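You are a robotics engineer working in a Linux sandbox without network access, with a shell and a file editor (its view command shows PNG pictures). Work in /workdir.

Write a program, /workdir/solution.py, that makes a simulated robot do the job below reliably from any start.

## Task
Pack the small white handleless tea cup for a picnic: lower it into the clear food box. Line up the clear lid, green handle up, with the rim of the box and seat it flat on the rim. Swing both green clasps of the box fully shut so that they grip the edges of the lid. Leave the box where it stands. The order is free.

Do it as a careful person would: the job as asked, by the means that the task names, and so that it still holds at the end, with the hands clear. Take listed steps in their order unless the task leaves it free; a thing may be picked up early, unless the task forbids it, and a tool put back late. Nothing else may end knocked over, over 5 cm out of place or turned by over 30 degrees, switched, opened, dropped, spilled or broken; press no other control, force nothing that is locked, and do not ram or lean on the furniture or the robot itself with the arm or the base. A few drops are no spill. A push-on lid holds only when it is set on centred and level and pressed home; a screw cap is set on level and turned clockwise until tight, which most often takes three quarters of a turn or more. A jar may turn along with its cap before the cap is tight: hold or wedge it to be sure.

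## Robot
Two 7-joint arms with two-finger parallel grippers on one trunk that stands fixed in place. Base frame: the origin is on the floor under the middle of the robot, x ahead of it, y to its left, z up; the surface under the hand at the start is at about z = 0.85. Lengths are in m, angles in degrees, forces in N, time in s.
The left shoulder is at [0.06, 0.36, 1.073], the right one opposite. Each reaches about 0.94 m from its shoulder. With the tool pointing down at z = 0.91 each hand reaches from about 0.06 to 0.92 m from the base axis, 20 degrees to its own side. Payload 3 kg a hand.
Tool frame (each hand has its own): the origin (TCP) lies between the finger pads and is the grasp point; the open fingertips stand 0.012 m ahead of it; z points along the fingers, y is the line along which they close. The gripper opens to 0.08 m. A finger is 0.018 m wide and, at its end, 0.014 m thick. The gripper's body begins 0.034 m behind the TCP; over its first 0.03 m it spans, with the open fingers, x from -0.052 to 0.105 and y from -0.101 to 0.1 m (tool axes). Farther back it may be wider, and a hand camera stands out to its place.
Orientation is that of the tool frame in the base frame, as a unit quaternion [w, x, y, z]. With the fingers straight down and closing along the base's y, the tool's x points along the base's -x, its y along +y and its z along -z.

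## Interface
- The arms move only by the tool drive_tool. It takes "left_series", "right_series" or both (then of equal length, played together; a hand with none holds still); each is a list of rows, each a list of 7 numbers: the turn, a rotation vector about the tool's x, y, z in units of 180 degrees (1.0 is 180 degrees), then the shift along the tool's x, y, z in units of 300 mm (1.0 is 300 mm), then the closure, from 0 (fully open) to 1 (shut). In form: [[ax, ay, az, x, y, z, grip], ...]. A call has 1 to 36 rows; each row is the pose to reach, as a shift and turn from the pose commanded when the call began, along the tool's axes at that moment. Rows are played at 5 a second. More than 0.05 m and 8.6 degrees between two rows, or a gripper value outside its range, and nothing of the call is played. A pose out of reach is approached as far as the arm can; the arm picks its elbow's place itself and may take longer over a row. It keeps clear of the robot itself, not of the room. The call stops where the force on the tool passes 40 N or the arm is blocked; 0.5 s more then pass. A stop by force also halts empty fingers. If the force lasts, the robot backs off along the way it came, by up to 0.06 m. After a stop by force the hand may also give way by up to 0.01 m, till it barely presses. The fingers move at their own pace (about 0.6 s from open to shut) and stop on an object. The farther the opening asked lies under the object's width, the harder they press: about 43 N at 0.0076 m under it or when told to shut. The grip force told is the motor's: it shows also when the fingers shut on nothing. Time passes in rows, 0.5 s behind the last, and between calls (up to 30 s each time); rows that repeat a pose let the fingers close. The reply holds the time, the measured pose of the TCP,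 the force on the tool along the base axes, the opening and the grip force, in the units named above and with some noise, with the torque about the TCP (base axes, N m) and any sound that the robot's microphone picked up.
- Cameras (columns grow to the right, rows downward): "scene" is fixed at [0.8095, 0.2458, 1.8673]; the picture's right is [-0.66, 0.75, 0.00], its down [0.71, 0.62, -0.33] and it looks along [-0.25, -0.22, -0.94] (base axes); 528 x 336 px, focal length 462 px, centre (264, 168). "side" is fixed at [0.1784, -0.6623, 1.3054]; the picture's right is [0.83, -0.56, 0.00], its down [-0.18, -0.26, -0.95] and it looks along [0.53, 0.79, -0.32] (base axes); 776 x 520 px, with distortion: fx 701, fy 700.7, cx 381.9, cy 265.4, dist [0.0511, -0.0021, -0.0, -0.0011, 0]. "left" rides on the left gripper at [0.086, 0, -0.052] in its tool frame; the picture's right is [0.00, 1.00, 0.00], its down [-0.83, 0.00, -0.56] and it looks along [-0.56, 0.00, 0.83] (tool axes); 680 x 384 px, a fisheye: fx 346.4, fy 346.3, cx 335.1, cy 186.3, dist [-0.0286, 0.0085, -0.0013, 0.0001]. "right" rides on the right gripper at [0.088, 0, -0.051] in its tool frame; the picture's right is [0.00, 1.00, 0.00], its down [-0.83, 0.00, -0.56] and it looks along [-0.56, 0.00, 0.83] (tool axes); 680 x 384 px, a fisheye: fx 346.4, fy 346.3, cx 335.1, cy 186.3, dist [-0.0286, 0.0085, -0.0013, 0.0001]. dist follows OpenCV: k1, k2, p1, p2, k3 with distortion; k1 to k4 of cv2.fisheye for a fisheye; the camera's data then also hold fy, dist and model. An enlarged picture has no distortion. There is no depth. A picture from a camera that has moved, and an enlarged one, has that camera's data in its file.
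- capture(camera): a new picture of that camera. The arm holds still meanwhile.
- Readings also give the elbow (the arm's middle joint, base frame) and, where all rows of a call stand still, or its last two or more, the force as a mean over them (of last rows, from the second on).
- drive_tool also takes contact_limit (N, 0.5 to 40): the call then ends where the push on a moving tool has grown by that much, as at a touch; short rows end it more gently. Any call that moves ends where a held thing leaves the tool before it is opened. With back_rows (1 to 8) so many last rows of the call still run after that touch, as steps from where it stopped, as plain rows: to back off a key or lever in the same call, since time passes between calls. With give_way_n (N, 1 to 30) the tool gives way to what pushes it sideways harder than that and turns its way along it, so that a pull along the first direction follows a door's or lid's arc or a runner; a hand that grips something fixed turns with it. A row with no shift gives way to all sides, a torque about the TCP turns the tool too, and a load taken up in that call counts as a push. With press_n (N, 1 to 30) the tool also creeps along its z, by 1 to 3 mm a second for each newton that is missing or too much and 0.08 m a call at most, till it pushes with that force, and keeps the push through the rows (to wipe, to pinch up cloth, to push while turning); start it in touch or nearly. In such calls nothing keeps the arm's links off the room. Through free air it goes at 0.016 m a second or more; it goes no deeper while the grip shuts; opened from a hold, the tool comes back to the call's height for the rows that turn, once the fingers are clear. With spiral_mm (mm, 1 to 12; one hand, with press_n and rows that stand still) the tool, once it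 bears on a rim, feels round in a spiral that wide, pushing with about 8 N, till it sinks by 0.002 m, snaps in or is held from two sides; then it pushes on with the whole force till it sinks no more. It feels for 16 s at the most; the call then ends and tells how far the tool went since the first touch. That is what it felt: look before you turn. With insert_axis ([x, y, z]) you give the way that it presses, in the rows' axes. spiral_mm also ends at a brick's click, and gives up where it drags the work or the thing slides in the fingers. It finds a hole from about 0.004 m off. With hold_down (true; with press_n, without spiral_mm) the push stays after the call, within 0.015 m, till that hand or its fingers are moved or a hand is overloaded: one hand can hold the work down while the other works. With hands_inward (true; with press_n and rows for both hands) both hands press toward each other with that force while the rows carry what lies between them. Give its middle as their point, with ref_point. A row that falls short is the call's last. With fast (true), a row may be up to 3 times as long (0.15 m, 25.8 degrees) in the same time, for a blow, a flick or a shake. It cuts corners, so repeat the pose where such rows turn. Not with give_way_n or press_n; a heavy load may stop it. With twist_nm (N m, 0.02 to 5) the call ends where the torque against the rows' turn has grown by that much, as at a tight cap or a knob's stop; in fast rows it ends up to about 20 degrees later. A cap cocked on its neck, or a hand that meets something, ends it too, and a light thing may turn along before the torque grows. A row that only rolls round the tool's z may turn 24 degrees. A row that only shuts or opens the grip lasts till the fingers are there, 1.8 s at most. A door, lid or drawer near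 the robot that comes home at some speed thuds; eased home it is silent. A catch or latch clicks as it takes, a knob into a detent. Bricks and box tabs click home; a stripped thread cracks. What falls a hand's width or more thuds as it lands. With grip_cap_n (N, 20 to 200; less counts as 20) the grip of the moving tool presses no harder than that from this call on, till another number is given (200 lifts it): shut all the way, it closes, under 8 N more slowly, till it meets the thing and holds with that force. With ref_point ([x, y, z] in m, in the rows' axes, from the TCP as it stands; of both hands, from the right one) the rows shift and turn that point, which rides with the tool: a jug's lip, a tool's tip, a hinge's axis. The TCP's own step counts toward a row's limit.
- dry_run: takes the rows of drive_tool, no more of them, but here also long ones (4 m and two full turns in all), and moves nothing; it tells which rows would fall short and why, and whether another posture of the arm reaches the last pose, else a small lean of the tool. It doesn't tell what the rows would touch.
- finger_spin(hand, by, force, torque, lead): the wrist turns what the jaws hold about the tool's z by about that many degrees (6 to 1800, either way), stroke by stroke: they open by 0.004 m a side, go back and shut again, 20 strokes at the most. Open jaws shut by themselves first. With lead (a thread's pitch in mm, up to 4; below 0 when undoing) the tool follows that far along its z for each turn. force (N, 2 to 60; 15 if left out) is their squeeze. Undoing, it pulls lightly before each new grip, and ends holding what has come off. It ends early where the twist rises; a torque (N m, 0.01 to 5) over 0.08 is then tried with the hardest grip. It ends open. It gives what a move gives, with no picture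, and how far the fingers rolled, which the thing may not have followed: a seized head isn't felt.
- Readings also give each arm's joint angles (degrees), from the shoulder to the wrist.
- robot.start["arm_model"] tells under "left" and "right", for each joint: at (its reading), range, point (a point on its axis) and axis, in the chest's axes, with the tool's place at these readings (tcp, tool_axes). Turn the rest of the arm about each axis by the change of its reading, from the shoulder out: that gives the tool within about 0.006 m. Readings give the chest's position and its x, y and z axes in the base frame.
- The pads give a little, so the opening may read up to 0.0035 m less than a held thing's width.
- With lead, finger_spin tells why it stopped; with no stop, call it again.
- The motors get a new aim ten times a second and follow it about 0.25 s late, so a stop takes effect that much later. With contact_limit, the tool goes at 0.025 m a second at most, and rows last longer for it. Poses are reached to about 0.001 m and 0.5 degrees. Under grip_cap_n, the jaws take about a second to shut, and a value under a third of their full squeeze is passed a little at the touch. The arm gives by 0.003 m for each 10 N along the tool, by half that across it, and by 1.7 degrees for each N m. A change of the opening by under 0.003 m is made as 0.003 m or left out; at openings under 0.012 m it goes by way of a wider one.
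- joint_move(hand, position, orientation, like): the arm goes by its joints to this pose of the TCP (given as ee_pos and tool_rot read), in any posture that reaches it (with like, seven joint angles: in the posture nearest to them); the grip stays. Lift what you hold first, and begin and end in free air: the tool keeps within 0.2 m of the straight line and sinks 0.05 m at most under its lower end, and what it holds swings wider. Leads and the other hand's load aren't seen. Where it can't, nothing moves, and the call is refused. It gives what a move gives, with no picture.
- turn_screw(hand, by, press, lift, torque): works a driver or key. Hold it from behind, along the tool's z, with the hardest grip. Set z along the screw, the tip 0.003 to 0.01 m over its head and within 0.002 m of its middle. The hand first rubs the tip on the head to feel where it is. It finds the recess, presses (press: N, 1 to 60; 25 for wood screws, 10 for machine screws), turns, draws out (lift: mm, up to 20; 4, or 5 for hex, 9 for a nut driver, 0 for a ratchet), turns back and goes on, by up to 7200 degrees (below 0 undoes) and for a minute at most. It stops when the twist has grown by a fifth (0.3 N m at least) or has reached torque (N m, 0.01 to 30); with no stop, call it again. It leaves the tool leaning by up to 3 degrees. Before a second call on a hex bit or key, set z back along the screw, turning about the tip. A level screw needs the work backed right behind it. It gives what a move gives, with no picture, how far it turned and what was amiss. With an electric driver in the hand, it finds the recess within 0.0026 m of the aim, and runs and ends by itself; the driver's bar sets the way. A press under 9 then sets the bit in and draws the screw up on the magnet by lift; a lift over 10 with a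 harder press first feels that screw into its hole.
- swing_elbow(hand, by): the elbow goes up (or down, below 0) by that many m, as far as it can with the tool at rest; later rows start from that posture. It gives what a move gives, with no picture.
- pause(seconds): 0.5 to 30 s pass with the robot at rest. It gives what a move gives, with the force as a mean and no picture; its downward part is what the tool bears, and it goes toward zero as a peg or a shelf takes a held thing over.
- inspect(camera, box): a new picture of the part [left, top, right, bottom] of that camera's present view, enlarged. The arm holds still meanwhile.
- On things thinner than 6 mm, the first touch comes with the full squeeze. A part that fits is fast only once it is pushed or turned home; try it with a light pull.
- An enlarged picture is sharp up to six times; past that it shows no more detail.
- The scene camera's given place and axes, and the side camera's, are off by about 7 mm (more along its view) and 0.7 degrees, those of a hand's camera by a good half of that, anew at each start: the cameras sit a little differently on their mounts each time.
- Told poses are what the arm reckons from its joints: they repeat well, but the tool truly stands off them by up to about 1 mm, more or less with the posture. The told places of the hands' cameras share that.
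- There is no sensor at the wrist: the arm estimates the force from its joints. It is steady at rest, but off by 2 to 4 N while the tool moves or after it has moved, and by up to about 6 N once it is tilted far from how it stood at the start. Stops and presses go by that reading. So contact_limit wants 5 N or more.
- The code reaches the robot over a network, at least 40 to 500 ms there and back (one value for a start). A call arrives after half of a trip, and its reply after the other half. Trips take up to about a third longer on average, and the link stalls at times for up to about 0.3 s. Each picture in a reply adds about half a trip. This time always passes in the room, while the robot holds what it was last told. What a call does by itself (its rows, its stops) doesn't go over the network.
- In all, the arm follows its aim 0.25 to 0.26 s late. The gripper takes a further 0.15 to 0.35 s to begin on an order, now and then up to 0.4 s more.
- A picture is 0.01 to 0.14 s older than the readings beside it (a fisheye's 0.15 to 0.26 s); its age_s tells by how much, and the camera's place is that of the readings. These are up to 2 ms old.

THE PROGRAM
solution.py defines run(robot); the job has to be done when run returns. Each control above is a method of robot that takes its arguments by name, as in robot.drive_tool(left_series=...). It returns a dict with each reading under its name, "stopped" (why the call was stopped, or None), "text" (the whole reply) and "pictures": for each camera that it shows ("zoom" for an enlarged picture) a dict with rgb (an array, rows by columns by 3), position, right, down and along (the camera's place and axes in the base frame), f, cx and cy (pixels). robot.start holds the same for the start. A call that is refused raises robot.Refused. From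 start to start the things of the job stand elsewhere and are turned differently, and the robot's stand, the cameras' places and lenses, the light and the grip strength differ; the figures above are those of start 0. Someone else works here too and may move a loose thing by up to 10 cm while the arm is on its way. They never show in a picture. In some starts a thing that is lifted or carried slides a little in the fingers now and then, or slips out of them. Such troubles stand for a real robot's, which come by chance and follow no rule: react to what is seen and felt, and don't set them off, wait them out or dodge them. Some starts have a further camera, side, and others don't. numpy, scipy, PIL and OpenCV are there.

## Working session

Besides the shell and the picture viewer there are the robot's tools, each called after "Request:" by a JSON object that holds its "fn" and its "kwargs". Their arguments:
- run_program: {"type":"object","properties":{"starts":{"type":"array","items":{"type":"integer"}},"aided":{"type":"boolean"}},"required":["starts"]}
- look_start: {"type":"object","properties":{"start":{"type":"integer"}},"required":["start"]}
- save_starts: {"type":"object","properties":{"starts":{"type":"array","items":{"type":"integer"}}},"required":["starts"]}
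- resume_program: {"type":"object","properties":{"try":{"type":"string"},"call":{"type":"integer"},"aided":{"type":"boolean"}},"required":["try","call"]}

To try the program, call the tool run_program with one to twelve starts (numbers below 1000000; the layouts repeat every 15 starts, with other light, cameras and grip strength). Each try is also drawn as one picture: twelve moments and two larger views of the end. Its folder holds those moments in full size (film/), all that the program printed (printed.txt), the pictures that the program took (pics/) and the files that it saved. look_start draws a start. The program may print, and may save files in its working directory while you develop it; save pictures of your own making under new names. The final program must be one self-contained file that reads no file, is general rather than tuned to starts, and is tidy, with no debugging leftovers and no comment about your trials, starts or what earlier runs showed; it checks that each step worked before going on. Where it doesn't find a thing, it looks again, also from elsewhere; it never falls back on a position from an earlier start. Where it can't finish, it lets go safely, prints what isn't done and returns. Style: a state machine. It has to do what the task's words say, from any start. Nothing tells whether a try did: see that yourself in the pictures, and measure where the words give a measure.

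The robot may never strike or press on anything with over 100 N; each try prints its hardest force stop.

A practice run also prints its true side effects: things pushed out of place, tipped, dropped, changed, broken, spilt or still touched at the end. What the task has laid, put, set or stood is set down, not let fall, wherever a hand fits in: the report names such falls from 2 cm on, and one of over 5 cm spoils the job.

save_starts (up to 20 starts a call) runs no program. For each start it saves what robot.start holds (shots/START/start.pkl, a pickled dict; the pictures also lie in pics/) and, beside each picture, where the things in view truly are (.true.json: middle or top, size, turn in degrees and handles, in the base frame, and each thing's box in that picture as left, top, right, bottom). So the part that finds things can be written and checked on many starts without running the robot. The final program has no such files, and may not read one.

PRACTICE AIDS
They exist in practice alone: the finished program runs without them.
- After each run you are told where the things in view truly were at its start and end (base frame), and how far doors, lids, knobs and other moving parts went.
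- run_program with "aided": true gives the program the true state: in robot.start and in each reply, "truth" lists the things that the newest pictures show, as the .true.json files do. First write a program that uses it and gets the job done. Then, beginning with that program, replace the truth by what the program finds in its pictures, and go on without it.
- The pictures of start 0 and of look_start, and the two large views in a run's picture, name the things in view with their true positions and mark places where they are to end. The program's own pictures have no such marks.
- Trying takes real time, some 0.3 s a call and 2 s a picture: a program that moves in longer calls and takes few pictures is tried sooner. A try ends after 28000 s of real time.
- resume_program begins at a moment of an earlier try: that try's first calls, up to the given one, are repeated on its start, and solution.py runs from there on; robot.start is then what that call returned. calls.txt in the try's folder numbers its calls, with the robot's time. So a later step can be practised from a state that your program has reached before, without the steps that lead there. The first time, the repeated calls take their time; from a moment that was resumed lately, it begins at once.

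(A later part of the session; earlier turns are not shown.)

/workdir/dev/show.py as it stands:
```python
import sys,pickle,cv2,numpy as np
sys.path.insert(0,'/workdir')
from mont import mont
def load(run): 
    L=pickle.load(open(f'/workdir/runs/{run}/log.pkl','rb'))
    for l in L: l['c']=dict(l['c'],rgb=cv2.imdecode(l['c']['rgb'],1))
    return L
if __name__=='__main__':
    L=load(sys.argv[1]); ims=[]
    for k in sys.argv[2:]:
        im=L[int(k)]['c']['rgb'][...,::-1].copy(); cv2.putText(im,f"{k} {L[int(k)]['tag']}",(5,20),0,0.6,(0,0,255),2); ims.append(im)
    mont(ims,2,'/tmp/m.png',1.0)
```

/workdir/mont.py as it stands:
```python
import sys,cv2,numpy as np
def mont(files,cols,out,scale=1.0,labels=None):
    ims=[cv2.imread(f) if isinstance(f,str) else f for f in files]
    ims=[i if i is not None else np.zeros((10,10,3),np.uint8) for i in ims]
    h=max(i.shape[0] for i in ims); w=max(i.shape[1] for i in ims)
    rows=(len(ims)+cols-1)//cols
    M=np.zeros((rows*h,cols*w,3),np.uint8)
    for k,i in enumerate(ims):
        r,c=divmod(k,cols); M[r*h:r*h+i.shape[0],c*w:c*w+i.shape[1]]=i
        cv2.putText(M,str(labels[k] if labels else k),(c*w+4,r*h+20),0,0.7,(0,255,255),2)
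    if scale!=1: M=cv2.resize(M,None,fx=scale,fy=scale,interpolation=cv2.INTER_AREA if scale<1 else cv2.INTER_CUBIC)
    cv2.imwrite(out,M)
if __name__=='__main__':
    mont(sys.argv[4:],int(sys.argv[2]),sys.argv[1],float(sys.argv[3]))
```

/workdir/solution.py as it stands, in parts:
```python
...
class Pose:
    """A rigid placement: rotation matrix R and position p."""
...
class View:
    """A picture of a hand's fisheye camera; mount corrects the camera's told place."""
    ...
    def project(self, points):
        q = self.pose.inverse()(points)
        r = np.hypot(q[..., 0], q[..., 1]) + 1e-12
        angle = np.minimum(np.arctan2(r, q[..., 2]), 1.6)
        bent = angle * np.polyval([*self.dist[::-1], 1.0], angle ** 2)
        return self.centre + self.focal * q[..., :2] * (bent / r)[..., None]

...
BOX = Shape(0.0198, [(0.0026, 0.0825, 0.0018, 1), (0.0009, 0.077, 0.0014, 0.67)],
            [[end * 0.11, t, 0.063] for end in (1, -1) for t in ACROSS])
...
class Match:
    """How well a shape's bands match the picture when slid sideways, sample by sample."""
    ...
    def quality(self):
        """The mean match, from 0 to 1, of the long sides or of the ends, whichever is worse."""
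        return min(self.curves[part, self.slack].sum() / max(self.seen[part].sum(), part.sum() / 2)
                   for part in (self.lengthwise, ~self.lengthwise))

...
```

```bash
cd /workdir; cat > dev/brief.sh <<'E'
#!/bin/bash
# brief.sh run [from-state]
sed -n "/^${2:-find cup}/,\$p" runs/$1/debug.txt | grep -v "^   step\|^   align" | sed 's/stopped in row \([0-9]*\) ([a-z]* hand): the force on the tool changed by as much as was asked[^[]*/touch row \1 /' | cut -c1-210
E
chmod +x dev/brief.sh; dev/brief.sh 023_start3 "check box"; echo; dev/brief.sh 023_start4 "check box"; echo; dev/brief.sh 023_start6 "find lid"
```

```text
check box 126.0
  look#19 left t 130.0  cup [0.623, 0.182, 0.889] -174.0 0; box [0.621, 0.182, 0.891] 161.0 0; lid [0.621, 0.182, 0.947] 161.0 0; clasp 100.0; clasp 100.0;
   fit covered q 0.67 green 1.00 [621.5 180.6 849.6] yaw 70.37 tilt 0.21 moved [-0.  -0.8  0.5]
   clasp 96.0 0.96 shut 0.49 open 0.96
   clasp 104.0 0.95 shut 0.52 open 0.95
shut clasp 130.0
   chose left cost 0.61 strain 0.01 spare 0.207 twist [-59, -57] yaw -110 lean 15 [15, False, 1, 0]
  look#20 left t 135.8  cup [0.623, 0.182, 0.889] -174.0 0; box [0.621, 0.182, 0.891] 161.0 0; lid [0.621, 0.182, 0.947] 161.0 0; clasp 100.0; clasp 100.0;
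   clasp 100.0 0.89 shut 0.00 open 0.89
   at clasp [-0.2 -0.3  0.1]
   heard click
check box 154.3
  look#21 left t 158.3  cup [0.618, 0.168, 0.889] -174.0 0; box [0.616, 0.169, 0.891] 161.0 0; lid [0.617, 0.168, 0.947] 161.0 0; clasp 100.1; clasp 0.1;
   fit covered q 0.55 green 1.00 [617.5 167.3 849.4] yaw 70.31 tilt 0.09 moved [ -4.  -13.3  -0.3]
   clasp 4.0 0.94 shut 0.94 open 0.80
   clasp 98.0 0.94 shut 0.52 open 0.94
shut clasp 158.3
   chose right cost 0.30 strain 0.00 spare 0.146 twist [-11, -12] yaw 70 lean 15 [15, False, 1, 0]
  look#22 right t 169.3  cup [0.618, 0.168, 0.889] -174.0 0; box [0.616, 0.169, 0.891] 161.0 0; lid [0.617, 0.168, 0.947] 161.0 0; clasp 100.1; clasp 0.1;
   fit covered q 0.52 green 1.00 [617.2 167.4 849.1] yaw 70.58 tilt 0.08 moved [-0.3  0.1 -0.3]
  look#23 right t 175.8  cup [0.618, 0.168, 0.889] -174.0 0; box [0.616, 0.169, 0.891] 161.0 0; lid [0.617, 0.168, 0.947] 161.0 0; clasp 100.1; clasp 0.1;
   clasp 100.0 0.91 shut 0.00 open 0.91
   at clasp [ 0.5 -0.5  0.6]
   heard click
check box 191.4
  look#24 right t 195.6  cup [0.62, 0.173, 0.889] -174.0 0; box [0.619, 0.174, 0.891] 161.0 0; lid [0.619, 0.174, 0.947] 161.0 0; clasp -0.0; clasp 0.0;
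   fit covered q 0.37 green 1.00 [619.1 172.8 849.5] yaw 70.71 tilt 0.17 moved [1.9 5.4 0.4]
   clasp 6.0 0.93 shut 0.93 open 0.76
   clasp 2.0 0.93 shut 0.93 open 0.81

check box 127.2
  look#19 left t 131.3  cup [0.632, 0.179, 0.889] -12.0 0; box [0.632, 0.18, 0.891] 87.0 0; lid [0.632, 0.18, 0.947] -93.0 0; clasp 100.0; clasp 100.0;
   fit covered q 0.59 green 1.00 [630.5 180.1 849.3] yaw 177.13 tilt 0.14 moved [-0.5 -0.8 -0. ]
   clasp 104.0 0.94 shut 0.50 open 0.94
   clasp 102.0 0.96 shut 0.49 open 0.96
shut clasp 131.3
   chose left cost 16.37 strain 0.55 spare 0.023 twist [54, 54] yaw -4 lean 18 [15, True, -1, -10]
  look#20 left t 137.2  cup [0.632, 0.179, 0.889] -12.0 0; box [0.632, 0.18, 0.891] 87.0 0; lid [0.632, 0.18, 0.947] -93.0 0; clasp 100.0; clasp 100.0;
   clasp 106.0 0.92 shut 0.45 open 0.92
   stop touch row 12 [758.2 201.6 922.5] [0.9, 1.0, 0.5]
check box 143.3
  look#21 left t 147.3  cup [0.631, 0.179, 0.889] -12.0 0; box [0.631, 0.18, 0.891] 87.0 0; lid [0.631, 0.18, 0.947] -93.0 0; clasp 100.1; clasp 95.7;
   fit covered q 0.59 green 1.00 [629.7 180.2 849.5] yaw 177.25 tilt 0.11 moved [-0.8  0.1  0.2]
   clasp 104.0 0.94 shut 0.50 open 0.94
   clasp 98.0 0.95 shut 0.48 open 0.95
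shut clasp 147.3
   chose left cost 15.92 strain 0.44 spare 0.046 twist [-120, -120] yaw -183 lean 8 [8, False, -1, 0]
  look#22 left t 153.0  cup [0.631, 0.179, 0.889] -12.0 0; box [0.631, 0.18, 0.891] 87.0 0; lid [0.631, 0.18, 0.947] -93.0 0; clasp 100.1; clasp 95.7;
   clasp 98.0 0.92 shut 0.00 open 0.92
   at clasp [0.5 0.3 0.1]
   heard click
check box 170.2
  look#23 left t 174.3  cup [0.621, 0.18, 0.889] -12.0 0; box [0.621, 0.181, 0.891] 87.0 0; lid [0.622, 0.18, 0.947] -93.0 0; clasp 100.1; clasp 0.0;
   fit covered q 0.53 green 1.00 [620.6 181.  849.4] yaw 177.25 tilt 0.05 moved [-9.1  0.7 -0.1]
   clasp 100.0 0.95 shut 0.51 open 0.95
   clasp 2.0 0.94 shut 0.94 open 0.79
shut clasp 174.3
   chose left cost 0.01 strain 0.01 spare 0.363 twist [60, 60] yaw -3 lean 15 [15, False, -1, 0]
  look#24 left t 180.1  cup [0.621, 0.18, 0.889] -12.0 0; box [0.621, 0.181, 0.891] 87.0 0; lid [0.622, 0.18, 0.947] -93.0 0; clasp 100.1; clasp 0.0;
   clasp 100.0 0.92 shut 0.00 open 0.92
   at clasp [-0.6  0.7  0.1]
   heard click
check box 195.5
  look#25 left t 199.6  cup [0.627, 0.18, 0.889] -12.0 0; box [0.627, 0.18, 0.891] 87.0 0; lid [0.627, 0.18, 0.947] -93.0 0; clasp 0.1; clasp -0.0;
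   fit covered q 0.35 green 1.00 [626.  180.6 849.2] yaw 177.09 tilt 0.06 moved [ 5.5 -0.4 -0.2]
   clasp 2.0 0.93 shut 0.93 open 0.81
   clasp 6.0 0.93 shut 0.93 open 0.78

find lid 80.6
  look#13 right t 89.5  cup [0.617, 0.075, 0.889] -178.0 0; box [0.616, 0.077, 0.891] -140.0 0; lid [0.526, -0.147, 0.869] -3.0 0; clasp 100.0; clasp 100.0;
   spot lid 1.10
   fit lid q 0.73 green 1.00 [ 526.7 -147.3  850.5] yaw 87.11 tilt 0.63 moved [-0.8  0.2  2. ]
pick lid 89.5
   chose right cost 0.00 strain 0.00 spare 0.083 twist [19, 19, 47] yaw 87 lean 1 []
  look#14 right t 96.4  cup [0.617, 0.075, 0.889] -178.0 0; box [0.616, 0.077, 0.891] -140.0 0; lid [0.604, -0.16, 0.869] 3.0 0; clasp 100.0; clasp 100.0;
   fit lid q 0.17 green 0.00 [ 522.8 -161.2  849.4] yaw 91.16 tilt 3.71 moved [ -3.9 -14.   -1.1]
find lid 99.5
  look#15 right t 103.5  cup [0.617, 0.075, 0.889] -178.0 0; box [0.616, 0.077, 0.891] -140.0 0; lid [0.604, -0.16, 0.869] 3.0 0; clasp 100.0; clasp 100.0;
   spot lid 1.10
   fit lid q 0.61 green 1.00 [ 604.4 -159.6  850.9] yaw 93.55 tilt 0.39 moved [1.9 0.4 2.4]
pick lid 103.5
   chose right cost 0.00 strain 0.00 spare 0.083 twist [29, 29, 47] yaw 94 lean 0 []
  look#16 right t 110.6  cup [0.617, 0.075, 0.889] -178.0 0; box [0.616, 0.077, 0.891] -140.0 0; lid [0.604, -0.16, 0.869] 3.0 0; clasp 100.0; clasp 100.0;
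   fit lid q 0.85 green 1.00 [ 604.7 -160.6  849.5] yaw 93.49 tilt 0.32 moved [ 0.3 -1.  -1.4]
  look#17 right t 115.6  cup [0.617, 0.075, 0.889] -178.0 0; box [0.616, 0.077, 0.891] -140.0 0; lid [0.604, -0.16, 0.869] 3.0 0; clasp 100.0; clasp 100.0;
   fit lid q 0.63 green 0.53 [ 604.7 -160.3  849.4] yaw 93.51 tilt 0.28 moved [-0.   0.3 -0.1]
   width 0.0056
  look#18 right t 118.8  cup [0.617, 0.075, 0.889] -178.0 0; box [0.616, 0.077, 0.891] -140.0 0; lid [0.605, -0.16, 0.869] 4.0 0; clasp 100.0; clasp 100.0;
   fit lid q 0.78 green 0.50 [ 605.6 -160.3  849.5] yaw 94.11 tilt 0.33 moved [ 0.9 -0.   0.2]
seat lid 121.3
  look#19 right t 125.9  cup [0.617, 0.075, 0.889] -178.0 0; box [0.616, 0.077, 0.891] -140.0 0; lid [0.616, 0.076, 0.986] 39.0 0; clasp 100.0; clasp 100.0;
   fit lid q 0.67 green 0.44 [617.3  75.6 966.5] yaw 129.23 tilt 0.10 moved [ 0.3 -0.5  0.2]
   fit box q 0.35 green 0.17 [616.6  76.8 849.8] yaw 130.72 tilt 0.43 moved [-0.5  0.6  1.3]
   spot box 0.35
  look#20 right t 132.7  cup [0.617, 0.075, 0.889] -178.0 0; box [0.616, 0.077, 0.891] -140.0 0; lid [0.617, 0.076, 1.043] -50.0 11; clasp 100.0; clasp 100.0;
   fit box q 0.77 green 0.28 [616.5  76.  850.7] yaw 130.40 tilt 0.22 moved [-0.6 -0.1  2.1]
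  look#21 right t 137.4  cup [0.617, 0.075, 0.889] -178.0 0; box [0.616, 0.077, 0.891] -140.0 0; lid [0.615, 0.076, 0.988] 40.0 0; clasp 100.0; clasp 100.0;
   fit lid q 0.65 green 0.44 [616.4  76.  968.9] yaw 130.46 tilt 0.41 moved [-0.1 -0.1  0.3]
   fit box q 0.36 green 0.19 [616.6  76.6 849.6] yaw 130.60 tilt 0.27 moved [ 0.1  0.6 -1. ]
  look#22 right t 140.4  cup [0.617, 0.075, 0.889] -178.0 0; box [0.616, 0.077, 0.891] -140.0 0; lid [0.616, 0.077, 0.96] 40.0 0; clasp 100.0; clasp 100.0;
   fit lid q 0.50 green 0.44 [617.3  77.2 941.2] yaw 130.45 tilt 0.45 moved [-0.1  0.5 -0.1]
   stop touch row 12 [623.7  67.  958.7] [0.2, -1.4, 2.0]
   landed True [-0.3 -0.1  0.3] yaw -0.00 [0.0, -1.4, 1.6]
check box 157.9
  look#23 right t 162.1  cup [0.617, 0.075, 0.889] -178.0 0; box [0.616, 0.077, 0.891] -140.0 0; lid [0.616, 0.076, 0.947] 40.0 0; clasp 100.0; clasp 100.0;
   fit covered q 0.73 green 1.00 [616.8  75.7 850.4] yaw 130.34 tilt 0.19 moved [ 0.1 -0.9  0.8]
   clasp 98.0 0.95 shut 0.51 open 0.95
   clasp 100.0 0.95 shut 0.53 open 0.95
shut clasp 162.1
   chose right cost 3.18 strain 0.00 spare 0.136 twist [57, 55] yaw 130 lean 13 [8, False, -1, 10]
  look#24 right t 168.3  cup [0.617, 0.075, 0.889] -178.0 0; box [0.616, 0.077, 0.891] -140.0 0; lid [0.616, 0.076, 0.947] 40.0 0; clasp 100.0; clasp 100.0;
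   clasp 98.0 0.93 shut 0.00 open 0.93
   at clasp [0.1 0.  0.1]
   heard click
check box 185.6
  look#25 right t 189.8  cup [0.613, 0.079, 0.889] -179.0 0; box [0.612, 0.081, 0.891] -140.0 0; lid [0.612, 0.081, 0.947] 40.0 0; clasp 0.1; clasp 100.1;
   fit covered q 0.57 green 1.00 [612.7  79.8 850.4] yaw 130.16 tilt 0.17 moved [-4.1  4.   0. ]
   clasp 98.0 0.96 shut 0.53 open 0.96
   clasp 4.0 0.94 shut 0.94 open 0.79
shut clasp 189.8
   SHORT [-3.   0.1 -2.7] p_force: 0.2
right_joint angles: [-2.9, -35.0, -8.7, 133.0, -4.5, 81.8, -9.6]
right_elbow: [-0.055, -0.3671, 1.3789]
right joints allow a turn about the tool's z of: [200.0, -260.0]
chest position: [0.0001, 0.0002, 1.0731]
chest axes: [[1.0, 0.0, 0.0001], [0.0, 1.0, -0.0002], [-0.0001, 0.0002, 1.0]]
   chose left cost 0.30 strain 0.00 spare 0.298 twist [14, 15] yaw -50 lean 15 [15, False, -1, 0]
  look#26 left t 200.5  cup [0.613, 0.079, 0.889] -179.0 0; box [0.612, 0.081, 0.891] -140.0 0; lid [0.612, 0.081, 0.947] 40.0 0; clasp 0.1; clasp 100.1;
   fit covered q 0.57 green 1.00 [612.9  80.2 848.3] yaw 129.37 tilt 0.10 moved [ 0.2  0.5 -2.2]
  look#27 left t 206.4  cup [0.613, 0.079, 0.889] -179.0 0; box [0.612, 0.081, 0.891] -140.0 0; lid [0.612, 0.081, 0.947] 40.0 0; clasp 0.1; clasp 100.1;
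   clasp 98.0 0.91 shut 0.00 open 0.91
   at clasp [-0.4 -0.1  0. ]
   heard click
check box 222.1
  look#28 left t 226.3  cup [0.618, 0.074, 0.889] -179.0 0; box [0.617, 0.076, 0.891] -140.0 0; lid [0.617, 0.075, 0.947] 40.0 0; clasp 0.0; clasp -0.0;
   fit covered q 0.34 green 1.00 [617.4  74.7 848.1] yaw 129.13 tilt 0.12 moved [ 4.5 -5.5 -0.1]
   spot covered 0.81
   fit covered q 0.34 green 1.00 [617.5  74.6 848.2] yaw 129.17 tilt 0.12 moved [ 2.5 -7.9 -0.1]
  look#29 left t 234.3  cup [0.618, 0.074, 0.889] -179.0 0; box [0.617, 0.076, 0.891] -140.0 0; lid [0.617, 0.075, 0.947] 40.0 0; clasp 0.0; clasp -0.0;
   fit covered q 0.35 green 1.00 [617.1  75.  848.8] yaw 129.33 tilt 0.10 moved [ 4.2 -5.2  0.5]
   spot covered 0.81
   fit covered q 0.34 green 1.00 [617.1  75.  848.8] yaw 129.31 tilt 0.07 moved [-2.9  2.5  0.5]
  look#30 left t 238.5  cup [0.618, 0.074, 0.889] -179.0 0; box [0.617, 0.076, 0.891] -140.0 0; lid [0.617, 0.075, 0.947] 40.0 0; clasp 0.0; clasp -0.0;
   fit covered q 0.30 green 1.00 [617.9  74.5 847.8] yaw 129.21 tilt 0.07 moved [ 5.  -5.7 -0.4]
   spot covered 0.80
   fit covered q 0.30 green 1.00 [617.9  74.5 847.9] yaw 129.20 tilt 0.08 moved [ 2.9 -5.5 -0.4]
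  look#31 left t 246.5  cup [0.618, 0.074, 0.889] -179.0 0; box [0.617, 0.076, 0.891] -140.0 0; lid [0.617, 0.075, 0.947] 40.0 0; clasp 0.0; clasp -0.0;
   fit covered q 0.34 green 1.00 [617.4  75.3 847.1] yaw 129.17 tilt 0.08 moved [ 4.5 -4.9 -1.2]
   spot covered 0.79
   fit covered q 0.34 green 1.00 [617.5  75.3 847.1] yaw 129.17 tilt 0.09 moved [-2.5  2.8 -1.2]
  look#32 left t 254.7  cup [0.618, 0.074, 0.889] -179.0 0; box [0.617, 0.076, 0.891] -140.0 0; lid [0.617, 0.075, 0.947] 40.0 0; clasp 0.0; clasp -0.0;
   spot covered 0.81
   fit covered q 0.32 green 1.00 [617.2  73.7 845.6] yaw 129.19 tilt 0.45 moved [ 4.7 -3.8 -2.7]
  look#33 right t 261.1  cup [0.618, 0.074, 0.889] -179.0 0; box [0.617, 0.076, 0.891] -140.0 0; lid [0.617, 0.075, 0.947] 40.0 0; clasp 0.0; clasp -0.0;
   spot covered 0.83
   fit covered q 0.33 green 0.99 [619.7  79.4 848.1] yaw 129.75 tilt 0.61 moved [-2.8  6.9 -0.1]
  look#34 left t 268.4  cup [0.618, 0.074, 0.889] -179.0 0; box [0.617, 0.076, 0.891] -140.0 0; lid [0.617, 0.075, 0.947] 40.0 0; clasp 0.0; clasp -0.0;
   spot covered 0.82
   fit covered q 0.26 green 0.89 [607.4  86.  845.6] yaw 129.19 tilt 0.21 moved [ 2.4 -1.5 -2.6]
  look#35 right t 276.3  cup [0.618, 0.074, 0.889] -179.0 0; box [0.617, 0.076, 0.891] -140.0 0; lid [0.617, 0.075, 0.947] 40.0 0; clasp 0.0; clasp -0.0;
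   spot covered 0.88
   fit covered q 0.36 green 0.95 [616.7  76.7 849.6] yaw 129.99 tilt 0.22 moved [1.7 1.7 1.3]
check box 278.9
  look#36 right t 283.0  cup [0.618, 0.074, 0.889] -179.0 0; box [0.617, 0.076, 0.891] -140.0 0; lid [0.617, 0.075, 0.947] 40.0 0; clasp 0.0; clasp -0.0;
   fit covered q 0.35 green 1.00 [617.6  74.9 850.4] yaw 130.10 tilt 0.18 moved [ 0.9 -1.8  0.8]
   spot covered 0.79
   fit covered q 0.34 green 1.00 [617.5  74.8 850.4] yaw 130.11 tilt 0.10 moved [-2.5  4.8  0.8]
  look#37 right t 291.1  cup [0.618, 0.074, 0.889] -179.0 0; box [0.617, 0.076, 0.891] -140.0 0; lid [0.617, 0.075, 0.947] 40.0 0; clasp 0.0; clasp -0.0;
   fit covered q 0.34 green 1.00 [617.9  74.8 849.6] yaw 129.98 tilt 0.19 moved [ 1.2 -1.9  0. ]
   spot covered 0.79
   fit covered q 0.34 green 1.00 [617.7  74.7 849.6] yaw 129.97 tilt 0.07 moved [-4.8  2.2 -0. ]
  look#38 right t 300.4  cup [0.618, 0.074, 0.889] -179.0 0; box [0.617, 0.076, 0.891] -140.0 0; lid [0.617, 0.075, 0.947] 40.0 0; clasp 0.0; clasp -0.0;
   fit covered q 0.30 green 1.00 [618.4  75.2 850.1] yaw 130.04 tilt 0.20 moved [ 1.7 -1.5  0.5]
   spot covered 0.77
   fit covered q 0.30 green 1.00 [618.2  75.  850.2] yaw 130.04 tilt 0.01 moved [-1.8  5.   0.7]
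  look#39 right t 308.6  cup [0.618, 0.074, 0.889] -179.0 0; box [0.617, 0.076, 0.891] -140.0 0; lid [0.617, 0.075, 0.947] 40.0 0; clasp 0.0; clasp -0.0;
   fit covered q 0.35 green 1.00 [617.9  74.7 849.3] yaw 129.99 tilt 0.21 moved [ 1.3 -2.  -0.3]
   spot covered 0.79
   fit covered q 0.35 green 1.00 [617.7  74.6 849.1] yaw 129.99 tilt 0.03 moved [-2.3  2.1 -0.4]
   clasp 8.0 0.93 shut 0.92 open 0.81
   clasp 4.0 0.92 shut 0.92 open 0.31
```

```bash
cd /workdir; dev/brief.sh 023_start2 | head -50; grep -H "chose\|calib " runs/023_start*/debug.txt | cut -c10-200
```

```text
find cup 47.8
  look#9 left t 53.2  cup [0.58, 0.189, 0.885] 139.0 0; box [0.603, 0.021, 0.891] -163.0 0; lid [0.669, -0.186, 0.869] -171.0 0; clasp 100.0; clasp 100.0;
   cup 1.42 [580.  190.  849.8]
pick cup 53.2
   chose left cost 0.06 strain 0.06 spare 0.144 twist [-57, -57, -86] yaw -120 lean 0 []
  look#10 left t 63.1  cup [0.657, 0.248, 0.885] 136.0 0; box [0.603, 0.021, 0.891] -163.0 0; lid [0.669, -0.186, 0.869] -171.0 0; clasp 100.0; clasp 100.0;
   cup 0.07 [580.  200.  849.8]
find cup 66.6
  look#11 left t 71.9  cup [0.657, 0.248, 0.885] 136.0 0; box [0.603, 0.021, 0.891] -163.0 0; lid [0.669, -0.186, 0.869] -171.0 0; clasp 100.0; clasp 100.0;
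   cup 1.12 [655.  245.  849.8]
pick cup 71.9
   chose left cost 1.06 strain 0.06 spare 0.123 twist [56, 56, -86] yaw 0 lean 8 []
  look#12 left t 80.7  cup [0.657, 0.248, 0.885] 136.0 0; box [0.603, 0.021, 0.891] -163.0 0; lid [0.669, -0.186, 0.869] -171.0 0; clasp 100.0; clasp 100.0;
   cup 1.02 [660.  250.  849.8]
   width 0.0592
place cup 88.9
  look#13 left t 95.3  cup [0.605, 0.021, 0.998] -27.0 0; box [0.603, 0.021, 0.891] -163.0 0; lid [0.669, -0.186, 0.869] -171.0 0; clasp 100.0; clasp 100.0;
   fit box q 0.43 green 1.00 [603.   20.4 849.9] yaw 106.98 tilt 0.15 moved [-0.3 -0.1  0.1]
   stop touch row 12 [603.6  21.  911.3] [-0.8, 0.1, 1.0]
   landed True [0.5 0.5 0.4]
check cup 108.1
  look#14 left t 112.4  cup [0.604, 0.021, 0.889] -27.0 0; box [0.603, 0.021, 0.891] -163.0 0; lid [0.669, -0.186, 0.869] -171.0 0; clasp 100.0; clasp 100.0;
   fit box q 0.65 green 1.00 [603.6  20.2 850.3] yaw 106.88 tilt 0.19 moved [ 0.6 -0.2  0.4]
   cup 1.32 [605.   20.  854.3]
find lid 112.4
  look#15 right t 122.1  cup [0.604, 0.021, 0.889] -27.0 0; box [0.603, 0.021, 0.891] -163.0 0; lid [0.669, -0.186, 0.869] -171.0 0; clasp 100.0; clasp 100.0;
   spot lid 1.10
   fit lid q 0.65 green 1.00 [ 669.  -186.5  849.1] yaw 98.85 tilt 0.27 moved [ 4.   1.  -1.2]
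pick lid 122.1
   chose right cost 0.00 strain 0.00 spare 0.128 twist [39, 39, 28] yaw 99 lean 0 []
  look#16 right t 130.4  cup [0.604, 0.021, 0.889] -27.0 0; box [0.603, 0.021, 0.891] -163.0 0; lid [0.669, -0.186, 0.869] -171.0 0; clasp 100.0; clasp 100.0;
   fit lid q 0.76 green 1.00 [ 668.5 -185.8  849.5] yaw 98.70 tilt 0.46 moved [-0.5  0.7  0.4]
  look#17 right t 136.2  cup [0.604, 0.021, 0.889] -27.0 0; box [0.603, 0.021, 0.891] -163.0 0; lid [0.669, -0.186, 0.869] -171.0 0; clasp 100.0; clasp 100.0;
   fit lid q 0.63 green 0.81 [ 668.4 -186.1  849.6] yaw 98.71 tilt 0.45 moved [-0.1 -0.3  0.1]
   width 0.0055
  look#18 right t 140.0  cup [0.604, 0.021, 0.889] -27.0 0; box [0.603, 0.021, 0.891] -163.0 0; lid [0.669, -0.186, 0.869] -171.0 0; clasp 100.0; clasp 100.0;
   fit lid q 0.52 green 0.72 [ 668.  -186.2  849.6] yaw 99.02 tilt 0.43 moved [-0.4  0.   0.1]
seat lid 142.9
  look#19 right t 148.1  cup [0.604, 0.021, 0.889] -27.0 0; box [0.603, 0.021, 0.891] -163.0 0; lid [0.604, 0.02, 0.989] -163.0 0; clasp 100.0; clasp 100.0;
   fit lid q 0.45 green 0.62 [603.9  19.9 969.5] yaw 106.83 tilt 0.41 moved [ 0.4 -0.1  0.4]
   fit box q 0.33 green 0.14 [601.6  23.  850. ] yaw 107.20 tilt 0.26 moved [-2.   2.8 -0.3]
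   spot box 0.35
  look#20 right t 155.6  cup [0.604, 0.021, 0.889] -27.0 0; box [0.603, 0.021, 0.891] -163.0 0; lid [0.603, 0.02, 1.046] 107.0 10; clasp 100.0; clasp 100.0;
   fit box q 0.76 green 0.12 [601.8  20.4 850. ] yaw 107.35 tilt 0.18 moved [-1.8  0.2 -0.3]
  look#21 right t 161.1  cup [0.604, 0.021, 0.889] -27.0 0; box [0.603, 0.021, 0.891] -163.0 0; lid [0.601, 0.024, 0.986] -163.0 7; clasp 100.0; clasp 100.0;
   fit lid q 0.48 green 0.45 [601.1  21.9 967.1] yaw 107.33 tilt 6.11 moved [-1.   1.4 -0.4]
   fit box q 0.49 green 0.12 [601.9  21.1 850. ] yaw 107.39 tilt 0.27 moved [ 0.2  0.7 -0. ]
  look#22 right t 164.8  cup [0.604, 0.021, 0.889] -27.0 0; box [0.603, 0.021, 0.891] -163.0 0; lid [0.603, 0.021, 0.962] -163.0 1; clasp 100.0; clasp 100.0;
   fit lid q 0.41 green 0.35 [602.4  20.6 942.3] yaw 107.33 tilt 0.30 moved [ 0.   0.1 -0.4]
   stop touch row 13 [607.3   7.3 957.7] [-0.3, 1.2, 1.0]
start0/debug.txt:   calib right [ 4.4  6.1 -7.4] [-0.1 -0.3  0.3] [642.  106.8 850. ] 74.55408586981679 q 0.81
start0/debug.txt:   calib left [ 2.3  0.4 -4.4] [-0.2 -0.1  0.6] [642.5 108.3 850.6] 74.53203229333548 q 0.71
start0/debug.txt:   chose left cost 2.01 strain 0.05 spare 0.148 twist [83, 83, 53] yaw 30 lean 0 []
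start0/debug.txt:   chose right cost 0.00 strain 0.00 spare 0.049 twist [32, 32, -9] yaw 93 lean 0 []
start0/debug.txt:   chose left cost 0.90 strain 0.00 spare 0.194 twist [-49, -46] yaw -106 lean 15 [15, False, 1, 0]
start0/debug.txt:   chose right cost 0.30 strain 0.00 spare 0.191 twist [-4, -6] yaw 75 lean 15 [15, False, -1, 0]
start1/debug.txt:   calib right [-1.7 -1.9 -2.7] [ 0.4  0.1 -0.1] [560.5  78.9 849.6] 89.05543384589026 q 0.79
start1/debug.txt:   calib left [-1.7 -1.  -5.7] [-0.7 -0.3  0.6] [560.6  77.7 849.6] 87.82721248955653 q 0.63
start1/debug.txt:   chose left cost 0.02 strain 0.02 spare 0.207 twist [44, 44, 72] yaw 0 lean 0 []
start1/debug.txt:   chose right cost 0.00 strain 0.00 spare 0.129 twist [19, 19, 2] yaw 79 lean 0 []
start1/debug.txt:   chose left cost 0.30 strain 0.00 spare 0.306 twist [-28, -25] yaw -91 lean 15 [15, False, 1, 0]
start1/debug.txt:   chose right cost 0.30 strain 0.00 spare 0.256 twist [9, 7] yaw 87 lean 15 [15, False, -1, 0]
start2/debug.txt:   calib right [-2.1  4.3  0.4] [ 0.3 -0.  -0.2] [602.3  20.8 849.9] 107.33844089917156 q 0.77
start2/debug.txt:   calib left [-3.4  0.1 -3.8] [-0.3  0.3  0.5] [603.4  20.5 849.8] 106.92831716965149 q 0.63
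start2/debug.txt:   chose left cost 0.06 strain 0.06 spare 0.144 twist [-57, -57, -86] yaw -120 lean 0 []
start2/debug.txt:   chose left cost 1.06 strain 0.06 spare 0.123 twist [56, 56, -86] yaw 0 lean 8 []
start2/debug.txt:   chose right cost 0.00 strain 0.00 spare 0.128 twist [39, 39, 28] yaw 99 lean 0 []
start2/debug.txt:   chose right cost 0.00 strain 0.00 spare 0.196 twist [38, 35] yaw 107 lean 15 [15, False, -1, 0]
start2/debug.txt:   chose left cost 0.30 strain 0.00 spare 0.294 twist [-2, 0] yaw -73 lean 15 [15, False, 1, 0]
start3/debug.txt:   calib right [ 3.1 -2.5  6.9] [-0.2  0.1 -0.1] [620.9 182.3 849.2] 70.83021185764164 q 0.77
start3/debug.txt:   calib left [-3.8 -2.3  5.2] [-0.2 -0.4  1. ] [621.8 181.4 849.9] 70.42826678024421 q 0.77
start3/debug.txt:   chose left cost 0.00 strain 0.00 spare 0.193 twist [19, 19, 43] yaw -30 lean 0 []
start3/debug.txt:   chose left cost 0.32 strain 0.02 spare 0.085 twist [69, 69, -48] yaw -16 lean 0 []
start3/debug.txt:   chose left cost 0.61 strain 0.01 spare 0.207 twist [-59, -57] yaw -110 lean 15 [15, False, 1, 0]
start3/debug.txt:   chose right cost 0.30 strain 0.00 spare 0.146 twist [-11, -12] yaw 70 lean 15 [15, False, 1, 0]
start4/debug.txt:   calib right [-0.4  5.4 -0.5] [-0.1 -0.2 -0. ] [631.7 179.8 850.3] 177.2673513020757 q 0.75
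start4/debug.txt:   calib left [-0.8 -1.5 -1.8] [-0.2 -0.1  0.3] [630.8 180.4 849.5] 176.8860704974173 q 0.60
start4/debug.txt:   chose left cost 1.76 strain 0.04 spare 0.183 twist [80, 80, -31] yaw 30 lean 0 []
start4/debug.txt:   chose left cost 0.31 strain 0.01 spare 0.131 twist [-45, -45, 60] yaw -130 lean 0 []
start4/debug.txt:   chose left cost 16.37 strain 0.55 spare 0.023 twist [54, 54] yaw -4 lean 18 [15, True, -1, -10]
start4/debug.txt:   chose left cost 15.92 strain 0.44 spare 0.046 twist [-120, -120] yaw -183 lean 8 [8, False, -1, 0]
start4/debug.txt:   chose left cost 0.01 strain 0.01 spare 0.363 twist [60, 60] yaw -3 lean 15 [15, False, -1, 0]
start5/debug.txt:   calib right [-0.1 -1.4  5.8] [ 0.1 -0.2 -0.2] [615.3  -1.9 849.8] 89.02778334101627 q 0.79
start5/debug.txt:   calib left [ 0.3  0.2 -4.8] [ 0.5 -0.7  0.3] [614.4  -2.8 849.4] 88.06456356043017 q 0.65
start5/debug.txt:   chose left cost 5.85 strain 0.06 spare 0.094 twist [-87, -87, 76] yaw -150 lean 8 []
start5/debug.txt:   chose right cost 0.02 strain 0.02 spare 0.133 twist [72, 72, 11] yaw 128 lean 1 []
start5/debug.txt:   chose left cost 0.89 strain 0.00 spare 0.240 twist [-21, -19] yaw -91 lean 22 [22, False, 1, 0]
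start5/debug.txt:   chose right cost 0.30 strain 0.00 spare 0.241 twist [19, 17] yaw 88 lean 15 [15, False, -1, 0]
start6/debug.txt:   calib right [-0.2 -0.5 10.5] [-0.2  0.1  0.2] [616.9  76.2 850.5] 130.44666146642854 q 0.73
start6/debug.txt:   calib left [ 4.8 -0.2  3.8] [-0.  -0.1  1.2] [616.5  76.  849. ] 129.5286984426996 q 0.64
start6/debug.txt:   chose left cost 0.01 strain 0.01 spare 0.159 twist [54, 54, -68] yaw -0 lean 0 []
start6/debug.txt:   chose right cost 0.00 strain 0.00 spare 0.083 twist [19, 19, 47] yaw 87 lean 1 []
start6/debug.txt:   chose right cost 0.00 strain 0.00 spare 0.083 twist [29, 29, 47] yaw 94 lean 0 []
start6/debug.txt:   chose right cost 3.18 strain 0.00 spare 0.136 twist [57, 55] yaw 130 lean 13 [8, False, -1, 10]
start6/debug.txt:   chose left cost 0.30 strain 0.00 spare 0.298 twist [14, 15] yaw -50 lean 15 [15, False, -1, 0]
start7/debug.txt:   calib right [-0.3  1.5  2.7] [-0.3 -0.4  0.2] [646.9 206.6 849.8] 6.965955369520314 q 0.75
start7/debug.txt:   calib left [7.2 2.4 3.3] [ 0.   0.5 -0.1] [647.6 206.6 850. ] 7.177701950574437 q 0.66
start7/debug.txt:   chose left cost 0.00 strain 0.00 spare 0.176 twist [-14, -14, -23] yaw -60 lean 0 []
start7/debug.txt:   chose left cost 1.57 strain 0.22 spare 0.030 twist [-21, -21, 67] yaw -109 lean 6 []
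start7/debug.txt:   chose left cost 13.99 strain 0.34 spare 0.038 twist [-115, -114] yaw -173 lean 8 [8, False, -1, 0]
start7/debug.txt:   chose left cost 0.02 strain 0.02 spare 0.348 twist [70, 68] yaw 7 lean 15 [15, False, -1, 0]
```

```bash
cd /workdir; grep -h -A3 "^seat lid" runs/023_start*/debug.txt | grep fit | cut -c1-120; cat > dev/t_thru.py <<'E'
import sys; sys.path.insert(0,'/workdir'); sys.path.insert(0,'/workdir/dev')
import solution as S, numpy as np, cv2
from show import load
from mont import mont
ims=[]
for run in sys.argv[1:]:
  L=load(run)
  for k,l in enumerate(L):
    if l['tag']!='seat lid': continue
    v=S.View(l['c'],S.Pose(*l['mount'])); box=S.Pose(*L[k+1]['box'])
    m=S.Match(v,S.BOX,box,0.0)
    im=l['c']['rgb'][...,::-1].copy()
    for p,c,s in zip(v.project(box(S.BOX.points[:,0])),m.curves[:,m.slack],m.seen):
        cv2.circle(im,tuple(np.rint(p).astype(int).tolist()),1,(0,int(255*c),int(255*(1-c))),-1)
    cv2.putText(im,f"{run} {m.quality():.2f}",(30,20),0,0.6,(0,0,255),2)
    ims.append(im); break
mont(ims,2,'/tmp/m.png',1.0)
E
cd /tmp; python3 /workdir/dev/t_thru.py 023_start{0,1,2,3,4,5,6,7}
```

```text
   fit lid q 0.50 green 0.69 [641.1 108.5 968.4] yaw 74.80 tilt 0.09 moved [0.2 0.  0.1]
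   fit box q 0.53 green 0.11 [641.4 107.2 849.5] yaw 74.54 tilt 0.32 moved [-1.1 -1.4 -1.4]
   fit lid q 0.59 green 0.57 [560.6  77.6 969. ] yaw 88.33 tilt 1.44 moved [0.2 0.  0.1]
   fit box q 0.44 green 0.14 [560.   78.6 849.8] yaw 88.87 tilt 0.33 moved [-0.4  0.7  0.3]
   fit lid q 0.45 green 0.62 [603.9  19.9 969.5] yaw 106.83 tilt 0.41 moved [ 0.4 -0.1  0.4]
   fit box q 0.33 green 0.14 [601.6  23.  850. ] yaw 107.20 tilt 0.26 moved [-2.   2.8 -0.3]
   fit lid q 0.47 green 0.49 [624.9 181.1 968.4] yaw 70.23 tilt 0.46 moved [ 2.1 -0.1 -0.1]
   fit box q 0.39 green 0.14 [621.5 181.4 849.1] yaw 70.45 tilt 0.34 moved [ 0.1 -0.3 -0.8]
   fit lid q 0.56 green 0.59 [630.5 181.4 968.4] yaw 176.61 tilt 0.37 moved [-0.7  1.1  0.5]
   fit box q 0.46 green 0.12 [631.  180.9 849.3] yaw 176.81 tilt 0.22 moved [ 0.4  0.3 -0.5]
   fit lid q 0.51 green 0.15 [612.9  -3.2 970. ] yaw 88.25 tilt 0.89 moved [-1.8 -0.5  2.9]
   fit box q 0.34 green 0.17 [615.1  -1.4 849.1] yaw 88.97 tilt 0.39 moved [ 1.1  1.4 -0.4]
   fit lid q 0.67 green 0.44 [617.3  75.6 966.5] yaw 129.23 tilt 0.10 moved [ 0.3 -0.5  0.2]
   fit box q 0.35 green 0.17 [616.6  76.8 849.8] yaw 130.72 tilt 0.43 moved [-0.5  0.6  1.3]
   fit lid q 0.52 green 0.72 [645.8 205.4 969.6] yaw -172.83 tilt 0.59 moved [-1.4 -1.   0.4]
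   fit box q 0.41 green 0.12 [648.1 206.9 849.3] yaw 7.13 tilt 0.26 moved [ 0.  -0.2 -0.9]
```

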